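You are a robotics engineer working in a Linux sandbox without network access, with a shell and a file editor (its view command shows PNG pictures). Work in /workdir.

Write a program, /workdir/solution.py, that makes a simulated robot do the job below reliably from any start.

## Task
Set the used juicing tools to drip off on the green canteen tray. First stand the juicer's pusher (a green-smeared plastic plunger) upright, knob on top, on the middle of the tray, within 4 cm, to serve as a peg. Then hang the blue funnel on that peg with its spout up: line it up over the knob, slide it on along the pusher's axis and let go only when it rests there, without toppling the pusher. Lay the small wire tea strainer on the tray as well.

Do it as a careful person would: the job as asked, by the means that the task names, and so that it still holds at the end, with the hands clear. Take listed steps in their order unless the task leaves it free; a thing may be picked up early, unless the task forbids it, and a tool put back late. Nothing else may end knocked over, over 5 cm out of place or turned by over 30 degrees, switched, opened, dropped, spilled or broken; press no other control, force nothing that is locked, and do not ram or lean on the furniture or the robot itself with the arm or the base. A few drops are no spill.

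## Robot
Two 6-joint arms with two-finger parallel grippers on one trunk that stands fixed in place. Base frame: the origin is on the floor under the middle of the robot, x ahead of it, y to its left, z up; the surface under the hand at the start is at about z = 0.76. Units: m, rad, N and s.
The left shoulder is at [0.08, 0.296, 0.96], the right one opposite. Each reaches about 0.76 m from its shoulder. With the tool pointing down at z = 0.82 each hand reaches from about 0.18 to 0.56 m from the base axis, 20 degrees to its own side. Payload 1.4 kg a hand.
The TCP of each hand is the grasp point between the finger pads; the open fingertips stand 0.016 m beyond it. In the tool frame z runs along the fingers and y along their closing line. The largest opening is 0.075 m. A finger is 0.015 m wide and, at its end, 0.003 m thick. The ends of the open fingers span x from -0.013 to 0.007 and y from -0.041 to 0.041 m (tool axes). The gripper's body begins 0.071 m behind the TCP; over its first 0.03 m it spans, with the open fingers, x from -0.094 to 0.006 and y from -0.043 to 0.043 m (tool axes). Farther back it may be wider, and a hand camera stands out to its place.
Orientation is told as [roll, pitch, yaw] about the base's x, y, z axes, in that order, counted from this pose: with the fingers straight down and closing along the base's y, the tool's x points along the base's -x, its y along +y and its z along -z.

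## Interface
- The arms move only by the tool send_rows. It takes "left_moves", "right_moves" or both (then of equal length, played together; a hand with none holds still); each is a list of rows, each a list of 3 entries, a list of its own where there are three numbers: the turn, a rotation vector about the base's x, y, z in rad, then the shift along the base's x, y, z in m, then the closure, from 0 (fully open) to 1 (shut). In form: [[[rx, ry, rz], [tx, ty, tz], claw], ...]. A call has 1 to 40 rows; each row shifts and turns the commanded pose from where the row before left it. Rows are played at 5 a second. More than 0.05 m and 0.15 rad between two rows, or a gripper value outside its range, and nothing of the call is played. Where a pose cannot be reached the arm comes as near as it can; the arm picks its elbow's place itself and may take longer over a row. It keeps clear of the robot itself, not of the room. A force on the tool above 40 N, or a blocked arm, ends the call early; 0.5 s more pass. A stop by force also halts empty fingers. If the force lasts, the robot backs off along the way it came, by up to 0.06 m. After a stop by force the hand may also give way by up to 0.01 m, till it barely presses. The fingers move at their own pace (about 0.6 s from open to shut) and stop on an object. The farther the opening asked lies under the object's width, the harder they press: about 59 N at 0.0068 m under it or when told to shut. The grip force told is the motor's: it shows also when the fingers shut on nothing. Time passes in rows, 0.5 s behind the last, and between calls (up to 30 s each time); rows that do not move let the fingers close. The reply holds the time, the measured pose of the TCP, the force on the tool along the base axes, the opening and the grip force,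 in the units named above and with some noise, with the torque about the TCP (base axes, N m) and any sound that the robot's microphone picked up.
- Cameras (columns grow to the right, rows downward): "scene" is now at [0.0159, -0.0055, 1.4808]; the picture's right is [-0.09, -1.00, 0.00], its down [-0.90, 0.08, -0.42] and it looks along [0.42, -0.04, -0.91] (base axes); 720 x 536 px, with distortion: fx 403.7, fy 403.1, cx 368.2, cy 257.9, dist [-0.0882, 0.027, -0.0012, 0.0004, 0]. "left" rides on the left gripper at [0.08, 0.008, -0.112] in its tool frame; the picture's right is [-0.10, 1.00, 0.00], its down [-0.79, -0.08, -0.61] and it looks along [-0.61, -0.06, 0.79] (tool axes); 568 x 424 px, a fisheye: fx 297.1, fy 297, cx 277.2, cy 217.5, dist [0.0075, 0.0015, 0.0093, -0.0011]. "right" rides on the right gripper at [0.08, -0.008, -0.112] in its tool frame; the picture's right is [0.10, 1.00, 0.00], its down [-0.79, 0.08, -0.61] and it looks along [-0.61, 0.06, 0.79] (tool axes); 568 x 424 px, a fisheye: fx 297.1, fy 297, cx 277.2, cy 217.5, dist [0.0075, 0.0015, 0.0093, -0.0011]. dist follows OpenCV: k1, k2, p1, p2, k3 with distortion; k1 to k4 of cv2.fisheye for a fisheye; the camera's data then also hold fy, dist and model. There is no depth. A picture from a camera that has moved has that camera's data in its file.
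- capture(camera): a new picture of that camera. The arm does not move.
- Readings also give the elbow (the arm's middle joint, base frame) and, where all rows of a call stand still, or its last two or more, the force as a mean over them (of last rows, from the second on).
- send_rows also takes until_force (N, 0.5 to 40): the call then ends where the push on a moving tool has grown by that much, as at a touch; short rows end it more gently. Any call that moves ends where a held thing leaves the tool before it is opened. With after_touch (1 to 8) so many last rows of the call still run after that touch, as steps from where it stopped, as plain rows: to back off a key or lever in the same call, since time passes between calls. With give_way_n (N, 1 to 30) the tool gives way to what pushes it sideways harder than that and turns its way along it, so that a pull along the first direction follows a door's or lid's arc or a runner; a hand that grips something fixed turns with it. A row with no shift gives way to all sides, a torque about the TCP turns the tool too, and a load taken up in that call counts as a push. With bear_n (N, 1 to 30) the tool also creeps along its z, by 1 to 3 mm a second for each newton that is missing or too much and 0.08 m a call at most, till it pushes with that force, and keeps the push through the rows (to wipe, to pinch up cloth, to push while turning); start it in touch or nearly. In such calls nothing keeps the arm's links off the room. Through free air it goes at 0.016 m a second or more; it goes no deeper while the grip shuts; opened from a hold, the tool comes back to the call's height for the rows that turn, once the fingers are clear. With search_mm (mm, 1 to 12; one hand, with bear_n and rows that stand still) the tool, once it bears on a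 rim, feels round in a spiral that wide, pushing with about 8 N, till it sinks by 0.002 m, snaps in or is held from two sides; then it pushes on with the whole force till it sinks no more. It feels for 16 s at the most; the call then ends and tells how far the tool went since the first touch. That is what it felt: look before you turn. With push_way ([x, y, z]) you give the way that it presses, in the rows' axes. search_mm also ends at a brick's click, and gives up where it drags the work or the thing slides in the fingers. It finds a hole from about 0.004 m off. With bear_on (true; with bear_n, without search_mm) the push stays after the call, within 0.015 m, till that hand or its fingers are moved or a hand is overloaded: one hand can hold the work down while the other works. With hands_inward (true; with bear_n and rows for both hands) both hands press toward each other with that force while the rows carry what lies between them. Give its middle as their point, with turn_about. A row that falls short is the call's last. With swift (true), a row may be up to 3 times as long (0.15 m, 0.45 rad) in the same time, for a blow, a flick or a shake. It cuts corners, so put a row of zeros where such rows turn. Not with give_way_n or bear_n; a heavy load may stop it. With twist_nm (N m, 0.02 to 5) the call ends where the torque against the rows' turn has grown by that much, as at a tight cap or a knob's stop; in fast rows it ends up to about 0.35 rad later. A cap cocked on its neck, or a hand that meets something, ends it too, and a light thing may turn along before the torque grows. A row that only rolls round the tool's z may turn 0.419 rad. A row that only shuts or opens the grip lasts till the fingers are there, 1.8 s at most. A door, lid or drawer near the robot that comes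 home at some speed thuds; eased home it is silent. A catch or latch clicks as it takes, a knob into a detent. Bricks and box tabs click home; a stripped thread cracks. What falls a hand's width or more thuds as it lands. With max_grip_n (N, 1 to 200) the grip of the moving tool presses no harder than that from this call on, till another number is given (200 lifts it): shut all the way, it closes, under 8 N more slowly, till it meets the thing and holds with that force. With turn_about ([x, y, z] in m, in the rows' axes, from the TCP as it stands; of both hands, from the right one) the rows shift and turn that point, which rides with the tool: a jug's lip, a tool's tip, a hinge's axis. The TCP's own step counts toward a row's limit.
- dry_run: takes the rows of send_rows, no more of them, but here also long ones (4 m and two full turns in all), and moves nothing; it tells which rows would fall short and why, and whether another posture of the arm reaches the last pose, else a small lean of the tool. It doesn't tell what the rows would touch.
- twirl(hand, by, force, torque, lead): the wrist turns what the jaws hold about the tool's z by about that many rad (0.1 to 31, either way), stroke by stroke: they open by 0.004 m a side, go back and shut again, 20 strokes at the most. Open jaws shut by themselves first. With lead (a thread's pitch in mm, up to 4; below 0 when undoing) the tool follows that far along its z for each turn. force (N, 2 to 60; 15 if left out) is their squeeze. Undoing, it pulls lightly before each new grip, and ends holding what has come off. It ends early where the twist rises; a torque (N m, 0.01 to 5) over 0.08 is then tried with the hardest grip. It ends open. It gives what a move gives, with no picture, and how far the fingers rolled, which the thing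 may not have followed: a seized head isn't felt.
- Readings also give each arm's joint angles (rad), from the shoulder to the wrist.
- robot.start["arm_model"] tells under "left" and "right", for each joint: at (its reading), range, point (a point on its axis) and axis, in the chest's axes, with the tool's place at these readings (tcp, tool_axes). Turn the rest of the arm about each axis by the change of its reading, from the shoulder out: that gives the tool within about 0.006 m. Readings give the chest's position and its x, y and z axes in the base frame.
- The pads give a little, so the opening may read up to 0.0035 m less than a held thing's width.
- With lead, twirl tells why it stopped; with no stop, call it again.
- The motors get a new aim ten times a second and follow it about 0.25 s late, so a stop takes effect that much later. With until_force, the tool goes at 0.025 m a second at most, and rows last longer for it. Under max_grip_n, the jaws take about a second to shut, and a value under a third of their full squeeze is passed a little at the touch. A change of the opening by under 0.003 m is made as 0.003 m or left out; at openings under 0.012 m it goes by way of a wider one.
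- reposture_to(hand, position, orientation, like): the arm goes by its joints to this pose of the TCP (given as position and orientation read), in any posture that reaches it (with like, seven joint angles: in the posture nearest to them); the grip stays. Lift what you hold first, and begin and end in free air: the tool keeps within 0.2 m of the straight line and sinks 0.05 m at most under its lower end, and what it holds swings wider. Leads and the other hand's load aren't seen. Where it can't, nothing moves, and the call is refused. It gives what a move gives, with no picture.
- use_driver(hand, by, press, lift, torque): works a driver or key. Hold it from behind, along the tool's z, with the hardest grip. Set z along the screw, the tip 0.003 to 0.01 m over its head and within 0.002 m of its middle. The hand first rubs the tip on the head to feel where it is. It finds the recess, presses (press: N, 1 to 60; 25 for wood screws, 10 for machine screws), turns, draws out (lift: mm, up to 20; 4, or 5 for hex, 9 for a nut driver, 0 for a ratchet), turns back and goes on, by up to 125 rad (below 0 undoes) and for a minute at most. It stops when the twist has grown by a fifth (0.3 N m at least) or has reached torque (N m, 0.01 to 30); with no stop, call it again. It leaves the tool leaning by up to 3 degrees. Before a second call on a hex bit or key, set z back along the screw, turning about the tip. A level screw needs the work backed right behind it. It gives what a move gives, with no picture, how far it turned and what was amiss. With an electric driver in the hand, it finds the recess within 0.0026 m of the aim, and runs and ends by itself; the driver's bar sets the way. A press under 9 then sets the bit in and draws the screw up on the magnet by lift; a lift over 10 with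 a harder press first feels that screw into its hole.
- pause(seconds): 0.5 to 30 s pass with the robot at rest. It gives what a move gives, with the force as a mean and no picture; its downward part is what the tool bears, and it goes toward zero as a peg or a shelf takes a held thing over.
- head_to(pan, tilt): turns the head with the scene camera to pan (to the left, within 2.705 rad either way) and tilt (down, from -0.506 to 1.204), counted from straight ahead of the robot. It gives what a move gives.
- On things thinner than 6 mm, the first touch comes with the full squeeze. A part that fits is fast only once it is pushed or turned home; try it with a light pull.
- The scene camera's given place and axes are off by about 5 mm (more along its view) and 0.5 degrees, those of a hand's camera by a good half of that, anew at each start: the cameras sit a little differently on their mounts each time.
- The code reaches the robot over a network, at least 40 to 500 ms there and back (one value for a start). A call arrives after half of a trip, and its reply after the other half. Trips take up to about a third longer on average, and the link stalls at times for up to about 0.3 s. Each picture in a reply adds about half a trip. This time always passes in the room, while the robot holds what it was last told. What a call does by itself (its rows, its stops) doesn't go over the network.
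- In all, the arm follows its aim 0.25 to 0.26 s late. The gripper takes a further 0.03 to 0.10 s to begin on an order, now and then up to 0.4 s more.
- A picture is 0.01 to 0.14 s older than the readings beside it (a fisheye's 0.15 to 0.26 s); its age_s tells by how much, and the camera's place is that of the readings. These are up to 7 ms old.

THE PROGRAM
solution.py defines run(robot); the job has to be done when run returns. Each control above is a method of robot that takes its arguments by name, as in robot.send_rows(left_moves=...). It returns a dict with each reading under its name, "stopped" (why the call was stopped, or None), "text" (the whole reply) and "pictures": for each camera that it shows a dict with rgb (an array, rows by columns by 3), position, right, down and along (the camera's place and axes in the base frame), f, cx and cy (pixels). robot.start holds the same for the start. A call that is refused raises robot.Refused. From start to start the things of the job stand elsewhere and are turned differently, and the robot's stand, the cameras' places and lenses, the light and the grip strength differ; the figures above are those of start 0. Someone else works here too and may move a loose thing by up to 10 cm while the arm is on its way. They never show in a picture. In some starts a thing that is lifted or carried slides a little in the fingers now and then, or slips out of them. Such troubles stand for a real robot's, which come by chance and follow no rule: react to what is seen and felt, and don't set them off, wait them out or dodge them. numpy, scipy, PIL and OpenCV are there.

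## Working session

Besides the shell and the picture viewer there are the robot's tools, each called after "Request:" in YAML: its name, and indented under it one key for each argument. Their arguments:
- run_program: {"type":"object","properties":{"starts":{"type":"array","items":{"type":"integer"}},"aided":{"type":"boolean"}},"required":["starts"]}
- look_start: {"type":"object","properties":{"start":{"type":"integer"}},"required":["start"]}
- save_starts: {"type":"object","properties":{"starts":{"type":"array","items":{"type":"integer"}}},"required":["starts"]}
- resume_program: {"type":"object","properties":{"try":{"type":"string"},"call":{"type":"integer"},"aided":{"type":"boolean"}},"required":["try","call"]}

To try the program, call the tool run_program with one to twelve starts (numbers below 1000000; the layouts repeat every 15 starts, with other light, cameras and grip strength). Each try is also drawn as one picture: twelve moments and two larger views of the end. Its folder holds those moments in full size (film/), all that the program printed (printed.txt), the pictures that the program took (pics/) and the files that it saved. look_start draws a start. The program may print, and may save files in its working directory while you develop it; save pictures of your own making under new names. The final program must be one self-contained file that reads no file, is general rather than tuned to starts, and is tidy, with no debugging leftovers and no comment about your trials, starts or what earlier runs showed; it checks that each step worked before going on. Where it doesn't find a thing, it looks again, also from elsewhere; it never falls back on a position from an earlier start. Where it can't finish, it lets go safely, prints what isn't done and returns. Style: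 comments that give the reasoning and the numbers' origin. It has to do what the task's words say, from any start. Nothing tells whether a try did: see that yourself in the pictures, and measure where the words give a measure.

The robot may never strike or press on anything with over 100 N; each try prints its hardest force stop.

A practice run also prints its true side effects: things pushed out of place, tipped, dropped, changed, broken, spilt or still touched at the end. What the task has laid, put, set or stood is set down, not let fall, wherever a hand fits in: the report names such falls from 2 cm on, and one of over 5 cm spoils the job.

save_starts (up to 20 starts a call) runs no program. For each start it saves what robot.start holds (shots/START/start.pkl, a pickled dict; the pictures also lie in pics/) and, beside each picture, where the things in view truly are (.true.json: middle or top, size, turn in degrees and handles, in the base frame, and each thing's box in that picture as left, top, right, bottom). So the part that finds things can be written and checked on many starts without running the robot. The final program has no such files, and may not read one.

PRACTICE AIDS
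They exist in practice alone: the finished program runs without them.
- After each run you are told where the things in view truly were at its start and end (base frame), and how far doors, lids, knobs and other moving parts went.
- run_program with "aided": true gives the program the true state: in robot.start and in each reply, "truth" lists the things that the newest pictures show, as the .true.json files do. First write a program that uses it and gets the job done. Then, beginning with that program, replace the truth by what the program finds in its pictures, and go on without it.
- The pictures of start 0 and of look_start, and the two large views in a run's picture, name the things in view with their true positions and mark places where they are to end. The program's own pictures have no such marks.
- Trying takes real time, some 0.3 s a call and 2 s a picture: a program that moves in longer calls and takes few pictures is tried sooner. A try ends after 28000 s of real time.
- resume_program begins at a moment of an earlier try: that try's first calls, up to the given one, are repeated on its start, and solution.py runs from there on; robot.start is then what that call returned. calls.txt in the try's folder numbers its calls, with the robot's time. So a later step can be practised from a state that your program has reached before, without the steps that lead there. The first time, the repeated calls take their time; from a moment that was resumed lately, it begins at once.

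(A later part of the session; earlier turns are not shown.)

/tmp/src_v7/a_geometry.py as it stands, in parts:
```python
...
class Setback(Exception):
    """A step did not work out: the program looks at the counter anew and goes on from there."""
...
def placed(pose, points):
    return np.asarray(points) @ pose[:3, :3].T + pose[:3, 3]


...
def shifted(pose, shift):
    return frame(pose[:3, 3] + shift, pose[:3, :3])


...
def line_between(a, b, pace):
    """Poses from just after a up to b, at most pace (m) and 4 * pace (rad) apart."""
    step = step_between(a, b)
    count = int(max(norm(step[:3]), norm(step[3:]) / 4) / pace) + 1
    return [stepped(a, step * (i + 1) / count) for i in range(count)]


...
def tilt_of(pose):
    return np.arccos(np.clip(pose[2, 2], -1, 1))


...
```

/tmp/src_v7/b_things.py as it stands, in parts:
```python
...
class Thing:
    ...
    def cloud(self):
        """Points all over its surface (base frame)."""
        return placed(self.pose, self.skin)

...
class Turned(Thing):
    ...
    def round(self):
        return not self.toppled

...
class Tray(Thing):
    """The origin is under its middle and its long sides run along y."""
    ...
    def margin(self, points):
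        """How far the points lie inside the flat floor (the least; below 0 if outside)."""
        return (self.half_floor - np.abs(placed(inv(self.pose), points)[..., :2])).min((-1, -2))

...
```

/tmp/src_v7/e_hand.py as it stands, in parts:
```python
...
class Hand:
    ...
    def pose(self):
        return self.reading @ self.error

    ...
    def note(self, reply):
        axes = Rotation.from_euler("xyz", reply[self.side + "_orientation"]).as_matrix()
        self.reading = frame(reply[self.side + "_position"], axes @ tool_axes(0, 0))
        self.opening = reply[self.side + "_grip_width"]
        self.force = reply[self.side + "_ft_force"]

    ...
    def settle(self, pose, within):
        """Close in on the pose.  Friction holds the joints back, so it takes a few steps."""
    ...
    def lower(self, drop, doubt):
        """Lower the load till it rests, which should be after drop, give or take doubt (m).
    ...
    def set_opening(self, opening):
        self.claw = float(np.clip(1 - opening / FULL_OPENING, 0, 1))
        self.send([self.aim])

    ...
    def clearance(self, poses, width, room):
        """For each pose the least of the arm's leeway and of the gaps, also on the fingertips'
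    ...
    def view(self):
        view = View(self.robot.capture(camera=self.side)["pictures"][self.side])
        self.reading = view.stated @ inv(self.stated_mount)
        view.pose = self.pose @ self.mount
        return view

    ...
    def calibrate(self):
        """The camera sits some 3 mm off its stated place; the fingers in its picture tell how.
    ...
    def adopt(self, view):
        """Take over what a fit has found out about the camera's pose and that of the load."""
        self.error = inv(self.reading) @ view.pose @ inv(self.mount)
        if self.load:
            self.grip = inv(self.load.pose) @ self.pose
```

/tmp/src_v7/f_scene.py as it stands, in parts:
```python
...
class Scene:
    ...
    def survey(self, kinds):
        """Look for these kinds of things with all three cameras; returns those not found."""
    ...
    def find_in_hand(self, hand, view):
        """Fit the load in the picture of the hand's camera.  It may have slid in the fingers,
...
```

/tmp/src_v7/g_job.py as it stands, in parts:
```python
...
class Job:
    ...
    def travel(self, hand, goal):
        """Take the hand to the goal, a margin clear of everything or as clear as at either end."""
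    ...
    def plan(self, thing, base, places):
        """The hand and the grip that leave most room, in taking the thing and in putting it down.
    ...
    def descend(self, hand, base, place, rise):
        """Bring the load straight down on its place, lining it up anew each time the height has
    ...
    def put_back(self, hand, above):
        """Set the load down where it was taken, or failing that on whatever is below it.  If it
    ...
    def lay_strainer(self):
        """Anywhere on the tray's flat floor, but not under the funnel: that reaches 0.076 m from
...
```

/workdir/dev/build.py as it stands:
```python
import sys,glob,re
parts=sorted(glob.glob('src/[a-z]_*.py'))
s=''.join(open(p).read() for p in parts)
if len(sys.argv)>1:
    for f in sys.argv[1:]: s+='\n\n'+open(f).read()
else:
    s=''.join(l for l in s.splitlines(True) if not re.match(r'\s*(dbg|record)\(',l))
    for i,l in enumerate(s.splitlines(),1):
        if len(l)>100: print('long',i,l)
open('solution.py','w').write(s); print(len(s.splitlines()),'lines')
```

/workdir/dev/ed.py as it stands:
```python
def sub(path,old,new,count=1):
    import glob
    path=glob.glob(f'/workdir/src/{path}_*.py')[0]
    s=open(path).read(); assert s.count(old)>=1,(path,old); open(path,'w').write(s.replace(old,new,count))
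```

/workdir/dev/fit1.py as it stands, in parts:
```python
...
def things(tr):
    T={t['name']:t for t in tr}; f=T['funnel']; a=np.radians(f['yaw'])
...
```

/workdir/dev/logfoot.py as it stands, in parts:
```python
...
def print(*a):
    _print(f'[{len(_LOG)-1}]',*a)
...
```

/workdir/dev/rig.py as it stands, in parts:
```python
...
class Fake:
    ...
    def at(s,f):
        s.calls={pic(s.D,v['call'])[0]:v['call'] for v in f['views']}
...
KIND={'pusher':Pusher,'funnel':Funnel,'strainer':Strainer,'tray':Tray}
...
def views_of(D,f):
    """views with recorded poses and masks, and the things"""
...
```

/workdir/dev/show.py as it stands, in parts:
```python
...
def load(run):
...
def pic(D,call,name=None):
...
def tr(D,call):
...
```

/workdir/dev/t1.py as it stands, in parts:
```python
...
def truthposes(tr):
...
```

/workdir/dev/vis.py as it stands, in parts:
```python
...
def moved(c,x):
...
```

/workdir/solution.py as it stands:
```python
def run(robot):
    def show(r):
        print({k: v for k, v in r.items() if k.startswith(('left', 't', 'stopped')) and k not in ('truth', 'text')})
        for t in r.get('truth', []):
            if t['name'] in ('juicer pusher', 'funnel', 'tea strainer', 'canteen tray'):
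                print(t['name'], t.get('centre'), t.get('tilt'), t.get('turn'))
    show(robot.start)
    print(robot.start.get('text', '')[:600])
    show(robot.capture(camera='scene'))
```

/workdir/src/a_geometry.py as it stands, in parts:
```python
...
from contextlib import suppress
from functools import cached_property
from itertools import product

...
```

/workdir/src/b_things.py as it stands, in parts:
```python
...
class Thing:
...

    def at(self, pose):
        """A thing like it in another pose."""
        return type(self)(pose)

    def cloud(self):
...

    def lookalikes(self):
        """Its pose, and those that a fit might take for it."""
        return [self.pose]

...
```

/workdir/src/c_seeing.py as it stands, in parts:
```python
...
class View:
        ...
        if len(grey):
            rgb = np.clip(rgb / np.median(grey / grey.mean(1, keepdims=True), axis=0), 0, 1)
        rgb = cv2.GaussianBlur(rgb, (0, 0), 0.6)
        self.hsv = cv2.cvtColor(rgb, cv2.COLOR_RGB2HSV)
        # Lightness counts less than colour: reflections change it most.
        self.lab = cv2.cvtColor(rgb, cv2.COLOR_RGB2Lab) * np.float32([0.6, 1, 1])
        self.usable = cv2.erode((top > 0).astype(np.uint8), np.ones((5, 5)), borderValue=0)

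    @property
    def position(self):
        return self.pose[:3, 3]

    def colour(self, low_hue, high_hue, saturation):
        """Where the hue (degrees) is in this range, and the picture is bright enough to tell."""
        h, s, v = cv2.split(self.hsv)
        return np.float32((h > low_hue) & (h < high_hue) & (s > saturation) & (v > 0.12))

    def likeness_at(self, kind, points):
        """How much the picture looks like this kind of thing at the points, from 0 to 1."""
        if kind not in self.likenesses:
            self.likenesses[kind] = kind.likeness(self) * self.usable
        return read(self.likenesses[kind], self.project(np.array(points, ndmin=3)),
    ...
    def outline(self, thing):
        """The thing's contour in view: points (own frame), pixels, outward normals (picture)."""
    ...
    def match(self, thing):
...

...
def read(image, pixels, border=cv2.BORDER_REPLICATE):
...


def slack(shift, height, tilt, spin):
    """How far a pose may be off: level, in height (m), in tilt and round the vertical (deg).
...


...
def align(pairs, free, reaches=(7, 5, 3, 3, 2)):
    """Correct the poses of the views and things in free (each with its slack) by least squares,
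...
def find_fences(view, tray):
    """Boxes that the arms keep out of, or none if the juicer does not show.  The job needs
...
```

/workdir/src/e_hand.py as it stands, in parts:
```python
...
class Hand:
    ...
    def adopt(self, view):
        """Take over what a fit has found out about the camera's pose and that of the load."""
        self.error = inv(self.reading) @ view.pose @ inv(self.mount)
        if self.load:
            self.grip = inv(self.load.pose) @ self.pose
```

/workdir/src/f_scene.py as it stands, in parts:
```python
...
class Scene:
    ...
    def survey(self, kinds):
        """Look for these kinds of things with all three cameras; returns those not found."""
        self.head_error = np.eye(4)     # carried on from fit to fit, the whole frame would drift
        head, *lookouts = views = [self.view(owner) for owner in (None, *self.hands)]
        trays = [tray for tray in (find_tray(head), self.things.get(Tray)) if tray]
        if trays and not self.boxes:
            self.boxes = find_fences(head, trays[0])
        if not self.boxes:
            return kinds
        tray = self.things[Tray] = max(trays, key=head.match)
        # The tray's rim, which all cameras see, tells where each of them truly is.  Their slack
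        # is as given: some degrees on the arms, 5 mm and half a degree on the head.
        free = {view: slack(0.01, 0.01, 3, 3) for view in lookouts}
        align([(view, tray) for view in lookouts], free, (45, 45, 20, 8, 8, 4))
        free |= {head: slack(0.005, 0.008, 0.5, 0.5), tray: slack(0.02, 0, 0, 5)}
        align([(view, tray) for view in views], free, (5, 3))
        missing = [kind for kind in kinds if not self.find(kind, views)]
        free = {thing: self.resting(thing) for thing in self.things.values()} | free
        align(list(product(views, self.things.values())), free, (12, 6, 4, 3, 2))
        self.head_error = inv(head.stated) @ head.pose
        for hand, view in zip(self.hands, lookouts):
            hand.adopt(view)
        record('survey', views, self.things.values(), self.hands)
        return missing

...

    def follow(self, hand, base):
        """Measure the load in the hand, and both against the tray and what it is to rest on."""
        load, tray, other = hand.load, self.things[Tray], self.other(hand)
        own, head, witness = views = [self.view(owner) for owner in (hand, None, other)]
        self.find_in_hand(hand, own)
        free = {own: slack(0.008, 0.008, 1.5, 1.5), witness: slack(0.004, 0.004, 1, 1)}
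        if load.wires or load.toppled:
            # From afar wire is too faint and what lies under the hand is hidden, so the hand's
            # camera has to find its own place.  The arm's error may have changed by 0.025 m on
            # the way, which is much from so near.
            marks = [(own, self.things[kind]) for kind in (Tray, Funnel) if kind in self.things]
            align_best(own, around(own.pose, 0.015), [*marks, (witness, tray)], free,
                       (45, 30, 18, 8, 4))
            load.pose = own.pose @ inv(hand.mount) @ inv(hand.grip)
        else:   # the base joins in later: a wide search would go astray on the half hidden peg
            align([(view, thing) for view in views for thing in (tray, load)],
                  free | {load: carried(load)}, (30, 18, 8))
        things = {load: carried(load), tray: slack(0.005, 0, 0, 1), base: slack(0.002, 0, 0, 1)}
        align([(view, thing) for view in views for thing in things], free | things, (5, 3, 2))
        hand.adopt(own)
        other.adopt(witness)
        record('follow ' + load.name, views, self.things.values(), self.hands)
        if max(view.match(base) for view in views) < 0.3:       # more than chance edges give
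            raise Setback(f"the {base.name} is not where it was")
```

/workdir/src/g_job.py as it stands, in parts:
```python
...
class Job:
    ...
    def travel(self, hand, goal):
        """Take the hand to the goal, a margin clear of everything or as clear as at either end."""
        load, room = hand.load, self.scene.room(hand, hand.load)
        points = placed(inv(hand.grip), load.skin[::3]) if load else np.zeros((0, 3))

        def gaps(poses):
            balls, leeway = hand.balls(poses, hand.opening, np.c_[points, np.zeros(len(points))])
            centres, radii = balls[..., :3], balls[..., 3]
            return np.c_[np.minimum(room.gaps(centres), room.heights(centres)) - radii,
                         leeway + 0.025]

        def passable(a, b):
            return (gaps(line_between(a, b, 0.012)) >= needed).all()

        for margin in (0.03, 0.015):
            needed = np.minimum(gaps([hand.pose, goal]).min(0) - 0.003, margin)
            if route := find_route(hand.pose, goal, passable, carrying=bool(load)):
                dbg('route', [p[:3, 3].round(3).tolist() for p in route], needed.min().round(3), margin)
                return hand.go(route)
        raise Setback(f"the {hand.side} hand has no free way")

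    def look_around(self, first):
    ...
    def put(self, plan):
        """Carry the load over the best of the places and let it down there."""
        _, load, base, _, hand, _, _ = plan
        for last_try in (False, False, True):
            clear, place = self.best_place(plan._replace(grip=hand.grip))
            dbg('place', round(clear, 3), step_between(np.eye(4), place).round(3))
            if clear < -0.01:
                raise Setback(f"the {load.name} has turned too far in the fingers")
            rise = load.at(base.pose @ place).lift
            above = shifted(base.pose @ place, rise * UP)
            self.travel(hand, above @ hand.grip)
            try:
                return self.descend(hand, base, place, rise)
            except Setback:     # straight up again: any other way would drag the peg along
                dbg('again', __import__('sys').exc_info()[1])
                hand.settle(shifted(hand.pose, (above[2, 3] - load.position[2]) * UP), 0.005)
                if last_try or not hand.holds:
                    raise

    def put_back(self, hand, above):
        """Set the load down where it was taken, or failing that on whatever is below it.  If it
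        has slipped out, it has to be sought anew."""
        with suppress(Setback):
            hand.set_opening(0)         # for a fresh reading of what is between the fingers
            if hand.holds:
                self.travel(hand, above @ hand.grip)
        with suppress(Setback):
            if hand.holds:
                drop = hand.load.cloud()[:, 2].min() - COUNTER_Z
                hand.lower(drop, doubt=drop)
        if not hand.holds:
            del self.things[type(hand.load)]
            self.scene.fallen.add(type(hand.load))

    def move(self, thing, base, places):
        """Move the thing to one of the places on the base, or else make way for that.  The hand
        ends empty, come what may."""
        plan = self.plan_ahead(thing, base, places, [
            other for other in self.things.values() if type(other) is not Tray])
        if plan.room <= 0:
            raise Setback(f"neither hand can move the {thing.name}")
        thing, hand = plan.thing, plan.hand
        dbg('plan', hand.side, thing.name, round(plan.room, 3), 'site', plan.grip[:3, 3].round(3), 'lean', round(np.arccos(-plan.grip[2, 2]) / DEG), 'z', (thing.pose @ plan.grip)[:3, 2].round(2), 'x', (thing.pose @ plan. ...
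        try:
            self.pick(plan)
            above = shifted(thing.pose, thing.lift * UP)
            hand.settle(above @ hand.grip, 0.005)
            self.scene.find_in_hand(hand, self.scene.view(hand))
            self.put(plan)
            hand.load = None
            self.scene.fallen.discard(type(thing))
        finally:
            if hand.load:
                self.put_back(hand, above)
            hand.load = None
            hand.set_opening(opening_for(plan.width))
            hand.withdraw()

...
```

```bash
cd /workdir && cat > dev/t25.py <<'EOF'
"""t25.py GLOB: in every follow, does the head camera see the tray where it is believed to be?"""
exec(open('dev/rig.py').read())
import os
Fake.Refused=Exception
R=[]
for run in sorted(sum((glob.glob('runs/'+g) for g in sys.argv[1:]),[])):
    if not os.path.exists(run+'/log.pkl'): continue
    D=load(run)
    for i,f in enumerate(D['fits']):
        if not f['tag'].startswith('follow'): continue
        job,V=views_of(D,f); head=V['scene']; tray=Tray(D['fits'][i-1]['things']['tray'])
        t=time.time(); found=tray.at(tray.pose)
        align([(head, found)], {found: slack(0.05, 0, 0, 10)}, (60, 30, 15, 8, 4, 3))
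        t=time.time()-t
        r=(norm(found.position-tray.position)*1e3,head.match(tray),head.match(found),len(head.outline(tray)[0]),t); R.append(r)
        if r[0]>5 or r[1]<.5: print(run[5:],f['call'],f['tag'],np.round(r,2),flush=True)
print(len(R)); print(np.percentile(R,[0,1,10,50,90,99,100],axis=0).round(2))
EOF
(timeout 570 python3 dev/t25.py '008*' '009*' > /tmp/a.txt 2>&1) & (timeout 570 python3 dev/t25.py '01*' > /tmp/b.txt 2>&1); wait; cat /tmp/a.txt /tmp/b.txt
```

```text
008_start28 178 follow strainer [ 31.17   0.17   0.73 118.     0.06]
008_start28 183 follow strainer [ 28.23   0.42   0.74 114.     0.06]
008_start28 200 follow strainer [ 26.67   0.52   0.75 119.     0.07]
008_start28 209 follow strainer [ 24.8    0.53   0.75 117.     0.07]
008_start28 218 follow strainer [ 24.62   0.52   0.74 115.     0.06]
008_start28 237 follow strainer [ 24.34   0.52   0.74 115.     0.06]
241
[[  0.01   0.17   0.52  79.     0.05]
 [  0.03   0.52   0.62  85.8    0.05]
 [  0.09   0.65   0.65  96.     0.05]
 [  0.21   0.76   0.76 116.     0.06]
 [  0.56   0.8    0.8  151.     0.08]
 [ 25.92   0.8    0.8  160.6    0.09]
 [ 31.17   0.81   0.81 162.     0.11]]
011_start57 463 follow strainer [ 20.14   0.04   0.71 106.     0.07]
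011_start57 470 follow strainer [19.    0.07  0.72 98.    0.06]
011_start57 475 follow strainer [ 19.02   0.08   0.69 106.     0.06]
011_start57 489 follow strainer [ 18.92   0.1    0.66 111.     0.07]
011_start60 314 follow strainer [ 38.19   0.04   0.62 106.     0.06]
011_start60 319 follow strainer [ 37.34   0.04   0.65 116.     0.07]
011_start60 324 follow strainer [ 36.09   0.03   0.64 122.     0.07]
011_start60 346 follow strainer [ 34.92   0.07   0.64 124.     0.07]
324
[[  0.01   0.03   0.55  66.     0.04]
 [  0.02   0.05   0.58  71.     0.04]
 [  0.06   0.66   0.67  94.     0.05]
 [  0.22   0.76   0.76 120.     0.06]
 [  0.63   0.8    0.8  148.7    0.08]
 [ 31.52   0.82   0.82 159.     0.09]
 [ 38.19   0.82   0.82 168.     0.11]]
```

```bash
cd /workdir && cp -r src /tmp/src_v8 && python3 - <<'EOF'
exec(open('/workdir/dev/ed.py').read())
sub('b', '''    def at(self, pose):
''', '''    @property
    def bottom(self):
        return self.cloud()[:, 2].min()

    def at(self, pose):
''')
sub('b', '''    def lookalikes(self):
        """Its pose, and those that a fit might take for it."""
''', '''    def off(self, pose):
        """How far any part of it is from where it would be in that pose."""
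        return norm(self.cloud() - self.at(pose).cloud(), axis=1).max()

    def lookalikes(self):
        """Its pose, and those that a fit might take for it."""
''')
sub('e', '''        self.error = inv(self.reading) @ view.pose @ inv(self.mount)
        if self.load:
''', '''        error = inv(self.reading) @ view.pose @ inv(self.mount)
        if norm(error[:3, 3]) > 0.045:      # the given 6 degrees, 0.4 m from the shoulder
            raise Setback(f"the pictures do not agree with the readings of the {self.side} arm")
        self.error = error
        if self.load:
''')
sub('f', '''        self.head_error = np.eye(4)     # carried on from fit to fit, the whole frame would drift
        head, *lookouts''', '''        self.head_error = np.eye(4)     # carried on from fit to fit, the errors would drift
        for hand in self.hands:
            hand.error = np.eye(4)
        head, *lookouts''')
sub('f', '''        for hand, view in zip(self.hands, lookouts):
            hand.adopt(view)
''', '''        for hand, view in zip(self.hands, lookouts):
            with suppress(Setback):
                hand.adopt(view)
''')
sub('f', '''    def follow(self, hand, base):
''', '''    def check_tray(self, head):
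        """The hands' cameras find their own places by the tray, so only the head's can tell if
        that has been moved.  What stands on it has then gone along."""
        tray = self.things[Tray]
        found = tray.at(tray.pose)
        align([(head, found)], {found: slack(0.05, 0, 0, 10)}, (60, 30, 15, 8, 4, 3))
        if found.off(tray.pose) > 0.01 and head.match(found) > head.match(tray):
            motion = found.pose @ inv(tray.pose)
            for thing in [t for t in self.things.values() if tray.margin([t.position]) > 0]:
                thing.pose = motion @ thing.pose
            raise Setback("the tray has been moved")

    def follow(self, hand, base):
''')
sub('f', '''        self.find_in_hand(hand, own)
        free =''', '''        self.find_in_hand(hand, own)
        self.check_tray(head)
        free =''')
sub('g', '''                return hand.go(route)
        raise Setback(f"the {hand.side} hand has no free way")
''', '''                return self.carry(hand, route) if load else hand.go(route)
        raise Setback(f"the {hand.side} hand has no free way")

    def carry(self, hand, route):
        """A load that slides down in the fingers could catch on the tray's rim and drag the tray
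        along.  So within its own length of the rim it is looked at after every 0.05 m."""
        load, grip = hand.load, hand.grip
        way = np.concatenate([line_between(*leg, 0.025) for leg in zip([hand.pose, *route], route)])
        length = norm(load.skin - grip[:3, 3], axis=1).max()
        near = cKDTree(self.things[Tray].cloud()).query(way[:, :3, 3])[0] < length + 0.02
        for stage in np.split(way, [i for i in range(2, len(way), 2) if near[i:i + 2].any()]):
            hand.go(stage)
            self.scene.find_in_hand(hand, self.scene.view(hand))
            if load.off(hand.pose @ inv(grip)) > 0.015:     # half the route's margin
                raise Setback(f"the {load.name} has slid in the fingers")
''')
sub('g', '''            self.travel(hand, above @ hand.grip)
            try:
                return self.descend(hand, base, place, rise)
            except Setback:     # straight up again: any other way would drag the peg along
                dbg('again', __import__('sys').exc_info()[1])
                hand.settle(shifted(hand.pose, (above[2, 3] - load.position[2]) * UP), 0.005)
                if last_try or not hand.holds:
                    raise
''', '''            try:
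                self.travel(hand, above @ hand.grip)
                return self.descend(hand, base, place, rise)
            except Setback:     # straight up first: any other way might drag peg or tray along
                dbg('again', __import__('sys').exc_info()[1])
                up = max(load.at(above).bottom - load.bottom, 0)
                hand.settle(shifted(hand.pose, up * UP), 0.005)
                if last_try or not hand.holds:
                    raise
''')
sub('g', '''    def put_back(self, hand, above):
        """Set the load down where it was taken, or failing that on whatever is below it.  If it
        has slipped out, it has to be sought anew."""
        with suppress(Setback):
            hand.set_opening(0)         # for a fresh reading of what is between the fingers
            if hand.holds:
                self.travel(hand, above @ hand.grip)
        with suppress(Setback):
            if hand.holds:
                drop = hand.load.cloud()[:, 2].min() - COUNTER_Z
                hand.lower(drop, doubt=drop)
        if not hand.holds:
            del self.things[type(hand.load)]
            self.scene.fallen.add(type(hand.load))
''', '''    def put_back(self, plan, taken):
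        """Set the load down where it was taken, or failing that on whatever is below it.  If it
        has slipped out, it has to be sought anew."""
        _, load, _, _, hand, grip, width = plan
        with suppress(Setback):
            hand.set_opening(0)         # for a fresh reading of what is between the fingers
            if hand.holds:
                tool, room = taken.pose @ hand.grip, self.scene.room(hand, load)
                if hand.clearance([tool], width, room)[0] < 0:
                    tool = taken.pose @ grip    # no room to undo a swing: it goes down as it hangs
                up = taken.lift + taken.bottom - load.at(tool @ inv(hand.grip)).bottom
                self.travel(hand, shifted(tool, up * UP))
        with suppress(Setback):
            if hand.holds:
                hand.lower(load.bottom - COUNTER_Z, doubt=load.bottom - COUNTER_Z)
        if not hand.holds:
            del self.things[type(load)]
            self.scene.fallen.add(type(load))
''')
sub('g', '''            above = shifted(thing.pose, thing.lift * UP)
            hand.settle(above @ hand.grip, 0.005)
''', '''            taken, error = thing.at(thing.pose), hand.error
            hand.settle(shifted(hand.pose, thing.lift * UP), 0.005)
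''')
sub('g', '''                self.put_back(hand, above)
''', '''                hand.error = error      # as it was measured there
                self.put_back(plan, taken)
''')
EOF
python3 dev/build.py; sed -n '/def put(self/,/# -- The steps/p' solution.py
```

```text
1538 lines
    def put(self, plan):
        """Carry the load over the best of the places and let it down there."""
        _, load, base, _, hand, _, _ = plan
        for last_try in (False, False, True):
            clear, place = self.best_place(plan._replace(grip=hand.grip))
            if clear < -0.01:
                raise Setback(f"the {load.name} has turned too far in the fingers")
            rise = load.at(base.pose @ place).lift
            above = shifted(base.pose @ place, rise * UP)
            try:
                self.travel(hand, above @ hand.grip)
                return self.descend(hand, base, place, rise)
            except Setback:     # straight up first: any other way might drag peg or tray along
                up = max(load.at(above).bottom - load.bottom, 0)
                hand.settle(shifted(hand.pose, up * UP), 0.005)
                if last_try or not hand.holds:
                    raise

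    def put_back(self, plan, taken):
        """Set the load down where it was taken, or failing that on whatever is below it.  If it
        has slipped out, it has to be sought anew."""
        _, load, _, _, hand, grip, width = plan
        with suppress(Setback):
            hand.set_opening(0)         # for a fresh reading of what is between the fingers
            if hand.holds:
                tool, room = taken.pose @ hand.grip, self.scene.room(hand, load)
                if hand.clearance([tool], width, room)[0] < 0:
                    tool = taken.pose @ grip    # no room to undo a swing: it goes down as it hangs
                up = taken.lift + taken.bottom - load.at(tool @ inv(hand.grip)).bottom
                self.travel(hand, shifted(tool, up * UP))
        with suppress(Setback):
            if hand.holds:
                hand.lower(load.bottom - COUNTER_Z, doubt=load.bottom - COUNTER_Z)
        if not hand.holds:
            del self.things[type(load)]
            self.scene.fallen.add(type(load))

    def move(self, thing, base, places):
        """Move the thing to one of the places on the base, or else make way for that.  The hand
        ends empty, come what may."""
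        plan = self.plan_ahead(thing, base, places, [
            other for other in self.things.values() if type(other) is not Tray])
        if plan.room <= 0:
            raise Setback(f"neither hand can move the {thing.name}")
        thing, hand = plan.thing, plan.hand
        try:
            self.pick(plan)
            taken, error = thing.at(thing.pose), hand.error
            hand.settle(shifted(hand.pose, thing.lift * UP), 0.005)
            self.scene.find_in_hand(hand, self.scene.view(hand))
            self.put(plan)
            hand.load = None
            self.scene.fallen.discard(type(thing))
        finally:
            if hand.load:
                hand.error = error      # as it was measured there
                self.put_back(plan, taken)
            hand.load = None
            hand.set_opening(opening_for(plan.width))
            hand.withdraw()

    # -- The steps
```

```bash
cd /workdir && python3 - <<'EOF'
exec(open('/workdir/dev/ed.py').read())
sub('a', '''from functools import cached_property
''', '''from copy import copy
from functools import cached_property
''')
sub('b', '''        """A thing like it in another pose."""
        return type(self)(pose)
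''', '''        """A copy of it in another pose."""
        other = copy(self)
        other.pose = pose
        return other
''')
sub('b', '''norm(self.cloud() - self.at(pose).cloud(), axis=1).max()''', '''norm(self.cloud() - placed(pose, self.skin), axis=1).max()''')
sub('e', '''# the given 6 degrees, 0.4 m from the shoulder''', '''# with the head camera's, it stays under 0.03 m''')
sub('g', '''for last_try in (False, False, True):''', '''for last_try in (False, False, False, True):''')
EOF
cat > dev/t26.py <<'EOF'
"""t26.py GLOB...: replay the later surveys from neutral errors"""
exec(open('dev/rig.py').read())
import os
Fake.Refused=Exception
R=[];O=[]
for run in sorted(sum((glob.glob('runs/'+g) for g in sys.argv[1:]),[])):
    if not os.path.exists(run+'/log.pkl'): continue
    D=load(run); boxes=None
    for i,f in enumerate(D['fits']):
        if f['tag']!='survey': continue
        job,V=views_of(D,f)
        if i==0:
            boxes=find_fences(V['scene'],job.things[Tray]); 
            for h in job.hands: h.error=np.eye(4); h.calibrate()
            mounts=[h.mount for h in job.hands]; continue
        job.scene.boxes=boxes
        for h,m in zip(job.hands,mounts): h.mount=m
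        job.things.clear(); job.things.update({KIND[n]:KIND[n](p) for n,p in D['fits'][i-1]['things'].items()})
        old={n:p for n,p in f['things'].items()}
        miss=job.scene.survey([Funnel,Pusher,Strainer]); T=truthposes(D['log'][f['call']][2]['truth'])
        new={t.name:t.pose for t in job.things.values()}
        d={n:1e3*norm(new[n][:3,3]-old[n][:3,3]) for n in new if n in old}
        e=[1e3*norm(h.error[:3,3]) for h in job.hands]
        R+=[1e3*norm((new[n]-T[n])[:2,3]) for n in new if n in T and n in old and tilt_of(new[n])<.2]
        O+=[1e3*norm((old[n]-T[n])[:2,3]) for n in new if n in T and n in old and tilt_of(new[n])<.2]
        if set(new)!=set(old) or max(d.values())>6 or max(e)>25 or min(e)==0:
            print(run[5:],f['call'],'new',sorted(set(new)-set(old)),'lost',sorted(set(old)-set(new)),{k:round(v) for k,v in d.items()},np.round(e),flush=True)
print(len(R),'new',np.percentile(R,[50,90,99]).round(1),'old',np.percentile(O,[50,90,99]).round(1))
EOF
(timeout 575 python3 dev/t26.py '012*' '014*' '021*' '009*' > /tmp/a.txt 2>&1) & (timeout 575 python3 dev/t26.py '008*' '010*' > /tmp/b.txt 2>&1); wait; cat /tmp/a.txt /tmp/b.txt
```

```text
009_start28 199 new [] lost [] {'tray': 5, 'funnel': 5, 'strainer': 7, 'pusher': 4} [18.  8.]
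009_start37 198 new [] lost [] {'tray': 4, 'pusher': 8, 'strainer': 3, 'funnel': 4} [8. 6.]
009_start37 247 new [] lost [] {'tray': 5, 'pusher': 8, 'strainer': 6, 'funnel': 5} [6. 7.]
009_start40 154 new [] lost [] {'tray': 8, 'funnel': 8, 'pusher': 8, 'strainer': 8} [ 8. 10.]
009_start40 177 new [] lost [] {'tray': 11, 'funnel': 11, 'pusher': 11, 'strainer': 11} [10. 11.]
009_start40 195 new [] lost [] {'tray': 10, 'funnel': 10, 'pusher': 10, 'strainer': 10} [12.  9.]
009_start40 213 new [] lost [] {'tray': 14, 'funnel': 14, 'pusher': 14, 'strainer': 14} [9. 9.]
009_start41 173 new [] lost [] {'tray': 5, 'funnel': 5, 'pusher': 13, 'strainer': 11} [17.  3.]
009_start42 59 new [] lost [] {'tray': 0, 'funnel': 0, 'pusher': 6, 'strainer': 0} [11.  8.]
009_start43 172 new [] lost [] {'tray': 3, 'funnel': 3, 'pusher': 3, 'strainer': 6} [13.  9.]
009_start44 130 new ['strainer'] lost [] {'tray': 3, 'funnel': 3, 'pusher': 3} [13.  2.]
009_start44 136 new [] lost [] {'tray': 6, 'funnel': 3, 'pusher': 3, 'strainer': 9} [10.  4.]
009_start46 32 new ['pusher'] lost [] {'tray': 1, 'funnel': 2, 'strainer': 2} [10.  9.]
009_start46 38 new ['pusher'] lost [] {'tray': 2, 'funnel': 1, 'strainer': 1} [10. 10.]
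009_start46 88 new [] lost [] {'tray': 5, 'funnel': 5, 'strainer': 4, 'pusher': 6} [10.  9.]
009_start46 160 new [] lost [] {'tray': 5, 'funnel': 6, 'strainer': 5, 'pusher': 7} [10.  8.]
009_start46 228 new [] lost [] {'tray': 8, 'funnel': 8, 'strainer': 7, 'pusher': 10} [11. 10.]
009_start46 241 new [] lost [] {'tray': 8, 'funnel': 9, 'pusher': 11, 'strainer': 9} [6. 6.]
009_start46 249 new [] lost [] {'tray': 9, 'funnel': 9, 'pusher': 11, 'strainer': 9} [10.  9.]
009_start46 255 new [] lost [] {'tray': 12, 'funnel': 11, 'pusher': 15, 'strainer': 11} [11. 11.]
009_start47 55 new [] lost [] {'tray': 5, 'funnel': 6, 'strainer': 6, 'pusher': 6} [5. 6.]
009_start47 61 new [] lost [] {'tray': 7, 'funnel': 8, 'strainer': 7, 'pusher': 9} [4. 6.]
009_start47 111 new [] lost [] {'tray': 8, 'funnel': 9, 'strainer': 9, 'pusher': 9} [3. 6.]
012_start64 66 new [] lost [] {'tray': 1, 'funnel': 1, 'pusher': 7, 'strainer': 1} [3. 6.]
012_start67 126 new [] lost [] {'tray': 1, 'pusher': 6, 'strainer': 1, 'funnel': 1} [10.  6.]
346 new [ 5.   9.4 14. ] old [ 5.2 11.  16.8]
008_start27 58 new [] lost [] {'tray': 0, 'funnel': 1, 'pusher': 8, 'strainer': 1} [ 7. 10.]
008_start28 245 new ['strainer'] lost [] {'tray': 15, 'funnel': 14, 'pusher': 14} [15. 10.]
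008_start28 253 new [] lost [] {'tray': 10, 'funnel': 14, 'pusher': 15, 'strainer': 10} [14.  5.]
008_start29 145 new ['strainer'] lost [] {'tray': 5, 'funnel': 5, 'pusher': 5} [17.  5.]
008_start29 151 new [] lost [] {'tray': 8, 'funnel': 6, 'pusher': 5, 'strainer': 12} [11.  5.]
008_start29 208 new [] lost [] {'tray': 7, 'funnel': 7, 'pusher': 7, 'strainer': 7} [18.  4.]
008_start32 142 new [] lost [] {'tray': 6, 'funnel': 6, 'pusher': 6, 'strainer': 7} [17.  6.]
008_start32 191 new [] lost [] {'tray': 6, 'funnel': 6, 'pusher': 6, 'strainer': 8} [17.  5.]
008_start33 211 new [] lost [] {'tray': 3, 'funnel': 4, 'pusher': 3, 'strainer': 11} [17. 10.]
008_start34 191 new [] lost [] {'tray': 5, 'funnel': 5, 'pusher': 4, 'strainer': 7} [17.  6.]
008_start35 171 new [] lost [] {'tray': 1, 'funnel': 2, 'pusher': 2, 'strainer': 15} [14.  9.]
008_start37 60 new [] lost [] {'tray': 1, 'funnel': 1, 'pusher': 6, 'strainer': 1} [6. 9.]
010_start49 116 new [] lost [] {'tray': 5, 'funnel': 5, 'strainer': 5, 'pusher': 7} [10.  9.]
010_start49 231 new [] lost [] {'tray': 6, 'pusher': 7, 'funnel': 7, 'strainer': 7} [12. 10.]
010_start49 253 new [] lost [] {'tray': 8, 'pusher': 9, 'funnel': 9, 'strainer': 10} [17. 10.]
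010_start49 282 new [] lost [] {'tray': 9, 'pusher': 9, 'funnel': 9, 'strainer': 10} [13. 11.]
010_start49 338 new [] lost [] {'tray': 11, 'pusher': 11, 'funnel': 11, 'strainer': 11} [10. 10.]
010_start50 124 new [] lost [] {'tray': 3, 'strainer': 3, 'pusher': 3, 'funnel': 17} [8. 4.]
010_start50 185 new [] lost [] {'tray': 6, 'strainer': 6, 'pusher': 6, 'funnel': 6} [7. 4.]
010_start50 212 new [] lost [] {'tray': 6, 'strainer': 6, 'pusher': 6, 'funnel': 6} [13.  1.]
010_start50 223 new [] lost [] {'tray': 7, 'pusher': 7, 'funnel': 7, 'strainer': 8} [15.  2.]
010_start50 276 new [] lost [] {'tray': 7, 'pusher': 7, 'funnel': 7, 'strainer': 9} [15.  2.]
010_start51 178 new [] lost ['pusher'] {'tray': 3, 'funnel': 3, 'strainer': 2} [5. 2.]
010_start51 205 new [] lost [] {'tray': 8, 'funnel': 8, 'strainer': 8, 'pusher': 9} [ 7. 10.]
010_start51 230 new [] lost [] {'tray': 4, 'strainer': 2, 'pusher': 3, 'funnel': 44} [10.  2.]
010_start51 333 new [] lost [] {'tray': 6, 'strainer': 5, 'pusher': 7, 'funnel': 6} [8. 2.]
010_start51 384 new [] lost [] {'tray': 8, 'strainer': 7, 'pusher': 8, 'funnel': 8} [8. 1.]
010_start51 413 new [] lost [] {'tray': 8, 'pusher': 8, 'funnel': 8, 'strainer': 8} [7. 5.]
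010_start51 468 new [] lost [] {'tray': 9, 'pusher': 9, 'funnel': 9, 'strainer': 9} [11.  6.]
010_start52 193 new [] lost [] {'tray': 7, 'pusher': 8, 'funnel': 7, 'strainer': 6} [12. 10.]
010_start52 227 new [] lost [] {'tray': 8, 'pusher': 10, 'funnel': 9, 'strainer': 8} [10. 10.]
010_start52 271 new [] lost [] {'tray': 6, 'pusher': 7, 'funnel': 7, 'strainer': 7} [11.  9.]
010_start52 338 new [] lost [] {'tray': 7, 'pusher': 8, 'funnel': 8, 'strainer': 9} [4. 9.]
010_start53 217 new [] lost [] {'tray': 6, 'pusher': 6, 'funnel': 6, 'strainer': 8} [20.  7.]
010_start53 230 new [] lost [] {'tray': 8, 'pusher': 2, 'funnel': 8, 'strainer': 8} [17.  8.]
010_start53 282 new [] lost [] {'tray': 10, 'pusher': 17, 'funnel': 10, 'strainer': 10} [19.  7.]
010_start54 168 new [] lost [] {'tray': 6, 'strainer': 6, 'pusher': 6, 'funnel': 6} [9. 5.]
010_start54 219 new [] lost [] {'tray': 7, 'strainer': 8, 'pusher': 2, 'funnel': 7} [11.  4.]
010_start54 242 new [] lost [] {'tray': 9, 'strainer': 9, 'pusher': 1, 'funnel': 9} [16.  6.]
010_start54 294 new [] lost [] {'tray': 10, 'pusher': 10, 'funnel': 10, 'strainer': 12} [14.  4.]
308 new [ 5.9 10.9 13.5] old [ 6.5 12.6 18.9]
```

```bash
cd /workdir && python3 dev/show.py 010_start51 ev 160 235 | cut -c1-200 | grep -v "evidence strainer"; python3 - <<'EOF'
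exec(open('/workdir/dev/show.py').read().split("if __name__=='__main__':\n    D=load")[0])
D=load('010_start51')
for c in (178,230): print(c,{k:(v['centre'],v['tilt']) for k,v in tr(D,c-2).items()})
EOF
```

```text
169 lowered -8.1 after 30 
173 route [[0.447, 0.169, 0.945], [0.22, 0.33, 1.02], [0.22, 0.33, 1.02]] 0.009 0.03
178 FIT19 survey f[-3, -4, 0] s[-1, -4, 0] p[64, 25, 44] sup t1.0 f0.99 s0.79 p0.96 | t0.97 f0.97 s0.94 p1.0 | t1.0 f0.89 s0.32 p0.88
178 evidence funnel [0.472 0.24  0.76 ] 0 1.5
178 evidence pusher [0.629 0.207 0.78 ] 83 1.39
178 detour pusher [0.019 0.018 0.034 0.043 0.034 0.03  0.047 0.    0.024 0.    0.025 0.033
 0.021 0.037 0.049 0.025 0.031 0.053 0.031 0.024 0.033 0.041 0.016 0.031
 0.048 0.013 0.018 0.051 0.001 0.028]
178 plan left pusher 0.034 site [-0.006 -0.001  0.025] lean 55 z [ 0.48  0.08 -0.87] x [-0.77 -0.44 -0.47] 252
178 route [[0.222, 0.334, 1.03], [0.528, 0.2, 0.952], [0.578, 0.2, 0.882]] 0.03 0.03
181 FIT20 watch pusher f[-3, -4, 0] s[-1, -4, 0] p[62, 25, 45] sup t1.0 f0.22 p0.98
181 match 0.79
183 FIT21 watch pusher f[-3, -4, 0] s[-1, -4, 0] p[62, 25, 45] sup t0.93 f0.15 p0.99
183 match 0.78
185 FIT22 watch pusher f[-3, -4, 0] s[-1, -4, 0] p[63, 25, 45] sup t0.92 f0.19 p0.95
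185 match 0.76
187 FIT23 watch pusher f[-3, -4, 0] s[-1, -4, 0] p[63, 25, 45] sup t0.6 f0.26 p0.88
187 match 0.73
193 width 0.0458
198 route [[0.539, 0.201, 0.946], [0.24, 0.22, 1.06], [0.24, 0.22, 1.06]] 0.03 0.03
200 route [[0.27, -0.12, 1.07]] 0.03 0.03
205 FIT24 survey t[-2, -4, 0] f[0, -4, 0] s[0, -3, 0] p[66, 26, 43] sup t0.99 f0.99 s0.9 p0.96 | t0.99 f0.93 s0.88 p0.97 | t0.99 f0.81 s0.58 p0.88
205 evidence funnel [0.476 0.24  0.76 ] 0 1.41
205 evidence pusher [0.475 0.139 0.737] 9 0.62
205 evidence pusher [0.535 0.165 0.761] 3 0.55
205 evidence pusher [0.185 0.078 0.762] 0 0.38
205 evidence pusher [0.165 0.473 0.756] 3 0.54
205 evidence pusher [0.749 0.423 0.734] 8 0.53
205 evidence pusher [0.601 0.577 0.761] 3 0.43
205 evidence pusher [0.635 0.204 0.781] 83 1.46
205 evidence pusher [0.635 0.204 0.781] 83 1.46
205 evidence pusher [0.783 0.432 0.787] 82 0.92
205 evidence pusher [0.222 0.244 0.783] 84 0.47
205 evidence pusher [0.561 0.539 0.785] 85 0.41
205 evidence pusher [0.22  0.409 0.78 ] 86 0.7
205 detour funnel [0.    0.    0.    0.    0.004 0.01  0.    0.    0.01  0.    0.    0.01
 0.    0.    0.    0.01  0.    0.01  0.    0.01  0.    0.   ]
205 plan left funnel 0.049 site [0.    0.    0.093] lean 35 z [ 0.29  0.5  -0.82] x [-0.41 -0.71 -0.57] 216
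205 route [[0.461, 0.214, 0.94]] 0.03 0.03
208 FIT25 watch funnel f[-3, -4, 0] s[0, -3, 0] p[66, 26, 43] sup t0.72 f0.98 s0.37 p0.28
208 match 0.77
210 FIT26 watch funnel f[-4, -4, 0] s[0, -3, 0] p[66, 26, 43] sup t0.62 f0.99 s0.29 p0.23
210 match 0.75
212 FIT27 watch funnel f[-3, -3, 0] s[0, -3, 0] p[66, 26, 43] sup t0.62 f0.96 s0.53 p0.28
212 match 0.71
214 FIT28 watch funnel f[-1, -3, 0] s[0, -3, 0] p[66, 26, 43] sup t0.52 f0.92 s0.55 p0.5
214 match 0.65
215 width 0.0168
218 in hand 0.68 width 0.0168 slid [ 0. -0. -0.] [ 1.  1. -0.]
218 place 0.058 [-0.04   0.12   0.004  0.     0.    -1.047]
218 route [[0.425, 0.242, 0.922], [0.398, 0.076, 0.926], [0.448, 0.026, 0.896]] 0.002 0.03
223 route [[0.25, 0.35, 1.07]] 0.025 0.03
225 route [[0.24, -0.24, 1.07]] 0.03 0.03
230 FIT29 survey s[-1, -5, 0] p[62, 26, 38] f[-3, 7, 16] sup t0.99 s0.81 p0.92 f0.96 | t1.0 s0.83 p0.95 f0.95 | t1.0 s0.49 p0.48 f0.94
230 evidence funnel [0.436 0.097 0.78 ] 11 1.61
230 evidence funnel [ 0.607 -0.372  0.763] 2 0.3
230 evidence funnel [ 0.725 -0.115  0.759] 8 0.41
230 evidence funnel [0.409 0.092 0.819] 112 1.04
230 evidence funnel [ 0.557 -0.347  0.816] 102 0.75
230 evidence funnel [ 0.678 -0.07   0.816] 106 0.56
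230 evidence funnel [ 0.586 -0.32   0.851] 3 0.34
230 evidence funnel [0.396 0.081 0.853] 6 0.4
230 evidence pusher [0.633 0.2   0.782] 83 1.38
230 detour pusher [0.03  0.034 0.017 0.027 0.    0.037 0.03  0.01  0.007 0.045 0.013 0.
 0.017 0.033 0.031 0.044 0.    0.    0.029 0.    0.024 0.02  0.028 0.03
 0.047 0.024 0.021 0.018 0.033 0.024]
230 plan left pusher 0.022 site [-0.007 -0.002  0.068] lean 65 z [ 0.47 -0.24 -0.85] x [-0.76 -0.59 -0.26] 180
230 route [[0.251, 0.337, 1.072], [0.427, 0.202, 0.946], [0.537, 0.202, 0.876]] 0.019 0.03
233 FIT30 watch pusher s[-1, -5, 0] p[62, 26, 38] f[-3, 7, 16] sup t0.98 p0.98
233 match 0.73
235 FIT31 watch pusher s[-1, -5, 0] p[62, 26, 38] f[-3, 7, 16] sup t0.98 p0.97
235 match 0.74
178 {'pusher': ([0.566, 0.182, 0.79], 84), 'funnel': ([0.484, 0.239, 0.822], 0), 'strainer': ([0.329, 0.365, 0.784], 0)}
230 {'pusher': ([0.572, 0.174, 0.79], 84), 'funnel': ([0.438, 0.081, 0.838], 11), 'strainer': ([0.329, 0.365, 0.784], 0)}
```

```bash
cd /workdir && python3 - <<'EOF'
exec(open('/workdir/dev/rig.py').read())
import base64
D=load('021_start91'); Fake.Refused=Exception
f0=D['fits'][0]; job,V=views_of(D,f0); boxes=find_fences(V['scene'],job.things[Tray])
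s=D['fits'][17]; w=D['fits'][21]
job,V=views_of(D,s)
mounts={k:inv(s['hands'][k][0])@V[k].pose for k in ('left','right')}
head_error=inv(V['scene'].stated)@V['scene'].pose
start={k:v for k,v in D['log'][0][2].items() if k not in('pictures','truth')}
start['pictures']={k:dict(pic(D,0,k)[1],rgb=None) for k in ('left','right')}
errs={k:inv(w['hands'][k][1])@w['hands'][k][0] for k in ('left','right')}
def plain(x):
    if isinstance(x,np.ndarray): return x.tolist()
    if isinstance(x,dict): return {k:plain(v) for k,v in x.items()}
    if isinstance(x,(list,tuple)): return [plain(v) for v in x]
    if isinstance(x,np.generic): return x.item()
    return x
S=plain(dict(start=start,boxes=boxes,mounts=mounts,head_error=head_error,errs=errs,things=w['things'],pose=w['hands']['left'][0]))
open('dev/res91.py','w').write('_S='+repr(S)+'''
_do=Job.do; _init=Job.__init__
def _i(s,robot):
    now=robot.start; st=dict(_S['start']); st['pictures']={k:dict(v,rgb=np.full((8,8,3),99,np.uint8)) for k,v in st['pictures'].items()}
    robot.start=st; _init(s,robot); robot.start=now
def _d(s):
    K={'pusher':Pusher,'funnel':Funnel,'strainer':Strainer,'tray':Tray}
    s.things.update({K[n]:K[n](np.array(p)) for n,p in _S['things'].items()})
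    s.scene.boxes=_S['boxes']; s.scene.head_error=np.array(_S['head_error'])
    for h in s.hands:
        h.note(s.robot.start); h.aim=h.reading; h.mount=np.array(_S['mounts'][h.side]); h.error=np.array(_S['errs'][h.side])
    h=s.hands[0]; h.claw=1.0
    pick=s.pick; settle=h.settle
    def once(plan):
        s.pick=pick; h.load,h.grip,h.width=plan.thing,inv(plan.thing.pose)@np.array(_S['pose']),plan.width
        def skip(*a):
            h.settle=settle; h.load.pose=h.pose@inv(h.grip)
            if LATE:   # as if the carry had just ended
                fih=s.scene.find_in_hand; travel=s.travel
                def no(*a): s.scene.find_in_hand=fih
                def stay(*a): s.travel=travel
                s.scene.find_in_hand=no; s.travel=stay
        h.settle=skip
    s.pick=once
    try: s.lay_strainer()
    except Setback as e: print('first:',e)
    s.rise=lambda:None
    _do(s)
Job.__init__=_i; Job.do=_d
LATE=False
''')
EOF
echo "LATE=True" > dev/late.py; python3 dev/build.py dev/logfoot.py dev/res91.py
```

```text
1634 lines
```

Request:
resume_program:
  try: "020_start91"
  call: 128
  aided: true

```text
start 91: the program ran to its end; ended at 391 s after 130 calls; force stops 0; side effects: none; picture: runs/024_start91/film.png
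truly, at the start (base frame, m): juicer pusher middle [0.694, 0.216, 0.833], turned 151.0 degrees; serving tray top [0.44, -0.09, 0.764], turned -90.0 degrees; funnel middle [0.413, 0.222, 0.822], turned -90.0 degrees; tea strainer middle [0.299, 0.314, 0.784], turned -84.0 degrees; pulp lump middle [0.408, 0.401, 0.795], turned 160.0 degrees; pulp lump middle [0.409, 0.4, 0.779], turned -39.0 degrees; pulp lump middle [0.405, 0.421, 0.792], turned 99.0 degrees; canteen tray middle [0.44, -0.09, 0.771], turned -90.0 degrees; pulp box middle [0.406, 0.417, 0.805], turned -90.0 degrees; right juicer latch middle [0.489, 0.333, 0.89], turned to 0.0 degrees (shut 0.0, open 28.0); pulp lump middle [0.408, 0.429, 0.78], turned -89.0 degrees; pulp lump middle [0.437, 0.429, 0.797], turned -149.0 degrees; pulp lump middle [0.437, 0.433, 0.782], turned 10.0 degrees; juicer lid middle [0.512, 0.417, 0.947], turned -90.0 degrees; sealer drawer middle [0.366, -0.462, 0.822], slid to 0.0 (shut 0.0, open 0.125); cup sealer middle [0.402, -0.457, 0.97], turned -90.0 degrees
truly, at the end (base frame, m): juicer pusher middle [0.445, -0.099, 0.837], turned 141.0 degrees; serving tray top [0.44, -0.09, 0.764], turned -90.0 degrees; funnel middle [0.434, -0.102, 0.913], turned -161.0 degrees; tea strainer middle [0.409, 0.037, 0.788], turned -150.0 degrees; film roll middle [0.406, -0.462, 1.152], turned to -0.0 degrees (shut 0.0, open 360.0); sealer plate middle [0.391, -0.462, 0.944], slid to -0.0 (shut 0.0, open 0.026); juicer lid middle [0.512, 0.417, 0.947], turned -90.0 degrees; right juicer latch middle [0.489, 0.333, 0.89], turned to 0.0 degrees (shut 0.0, open 28.0); cup sealer middle [0.402, -0.457, 0.97], turned -90.0 degrees; pulp lump middle [0.408, 0.401, 0.795], turned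 160.0 degrees; sealer power switch middle [0.336, -0.547, 1.006], turned to -10.0 degrees (shut -10.0, open 10.0); pulp lump middle [0.405, 0.421, 0.792], turned 99.0 degrees; pulp box middle [0.406, 0.417, 0.805], turned -90.0 degrees; pulp lump middle [0.409, 0.4, 0.779], turned -39.0 degrees; left juicer latch middle [0.489, 0.501, 0.89], turned to 0.0 degrees (shut 0.0, open 28.0); pulp lump middle [0.408, 0.429, 0.78], turned -89.0 degrees
truly, parts that move: right juicer latch turns from 0 (shut) to 28 (open) degrees: 0 at the start, 0 to 0 on the way, 0 at the end; sealer drawer slides from 0 (shut) to 125 (open) mm: 0 at the start, 0 to 0 on the way, 0 at the end; left juicer latch turns from 0 (shut) to 28 (open) degrees: 0 at the start, 0 to 0 on the way, 0 at the end; tool drawer slides from 0 (shut) to 340 (open) mm: 0 at the start, 0 to 0 on the way, 0 at the end; film roll turns from 0 (shut) to 360 (open) degrees: -0 at the start, -0 to -0 on the way, -0 at the end; sealer plate slides from 0 (shut) to 26 (open) mm: -0 at the start, -0 to -0 on the way, -0 at the end; sealer power switch turns from -10 (shut) to 10 (open) degrees: -10 at the start, -10 to -10 on the way, -10 at the end
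[5] first: the left arm was stopped: stopped in row 6 (left hand): the held thing left the tool; the commanded pose is now the measured one
[16] Could not lay the strainer on the tray yet: the strainer is not where it was
[40] Could not lay the strainer on the tray yet: something holds the left hand back
[130] Done: all three tools are on the tray.
```

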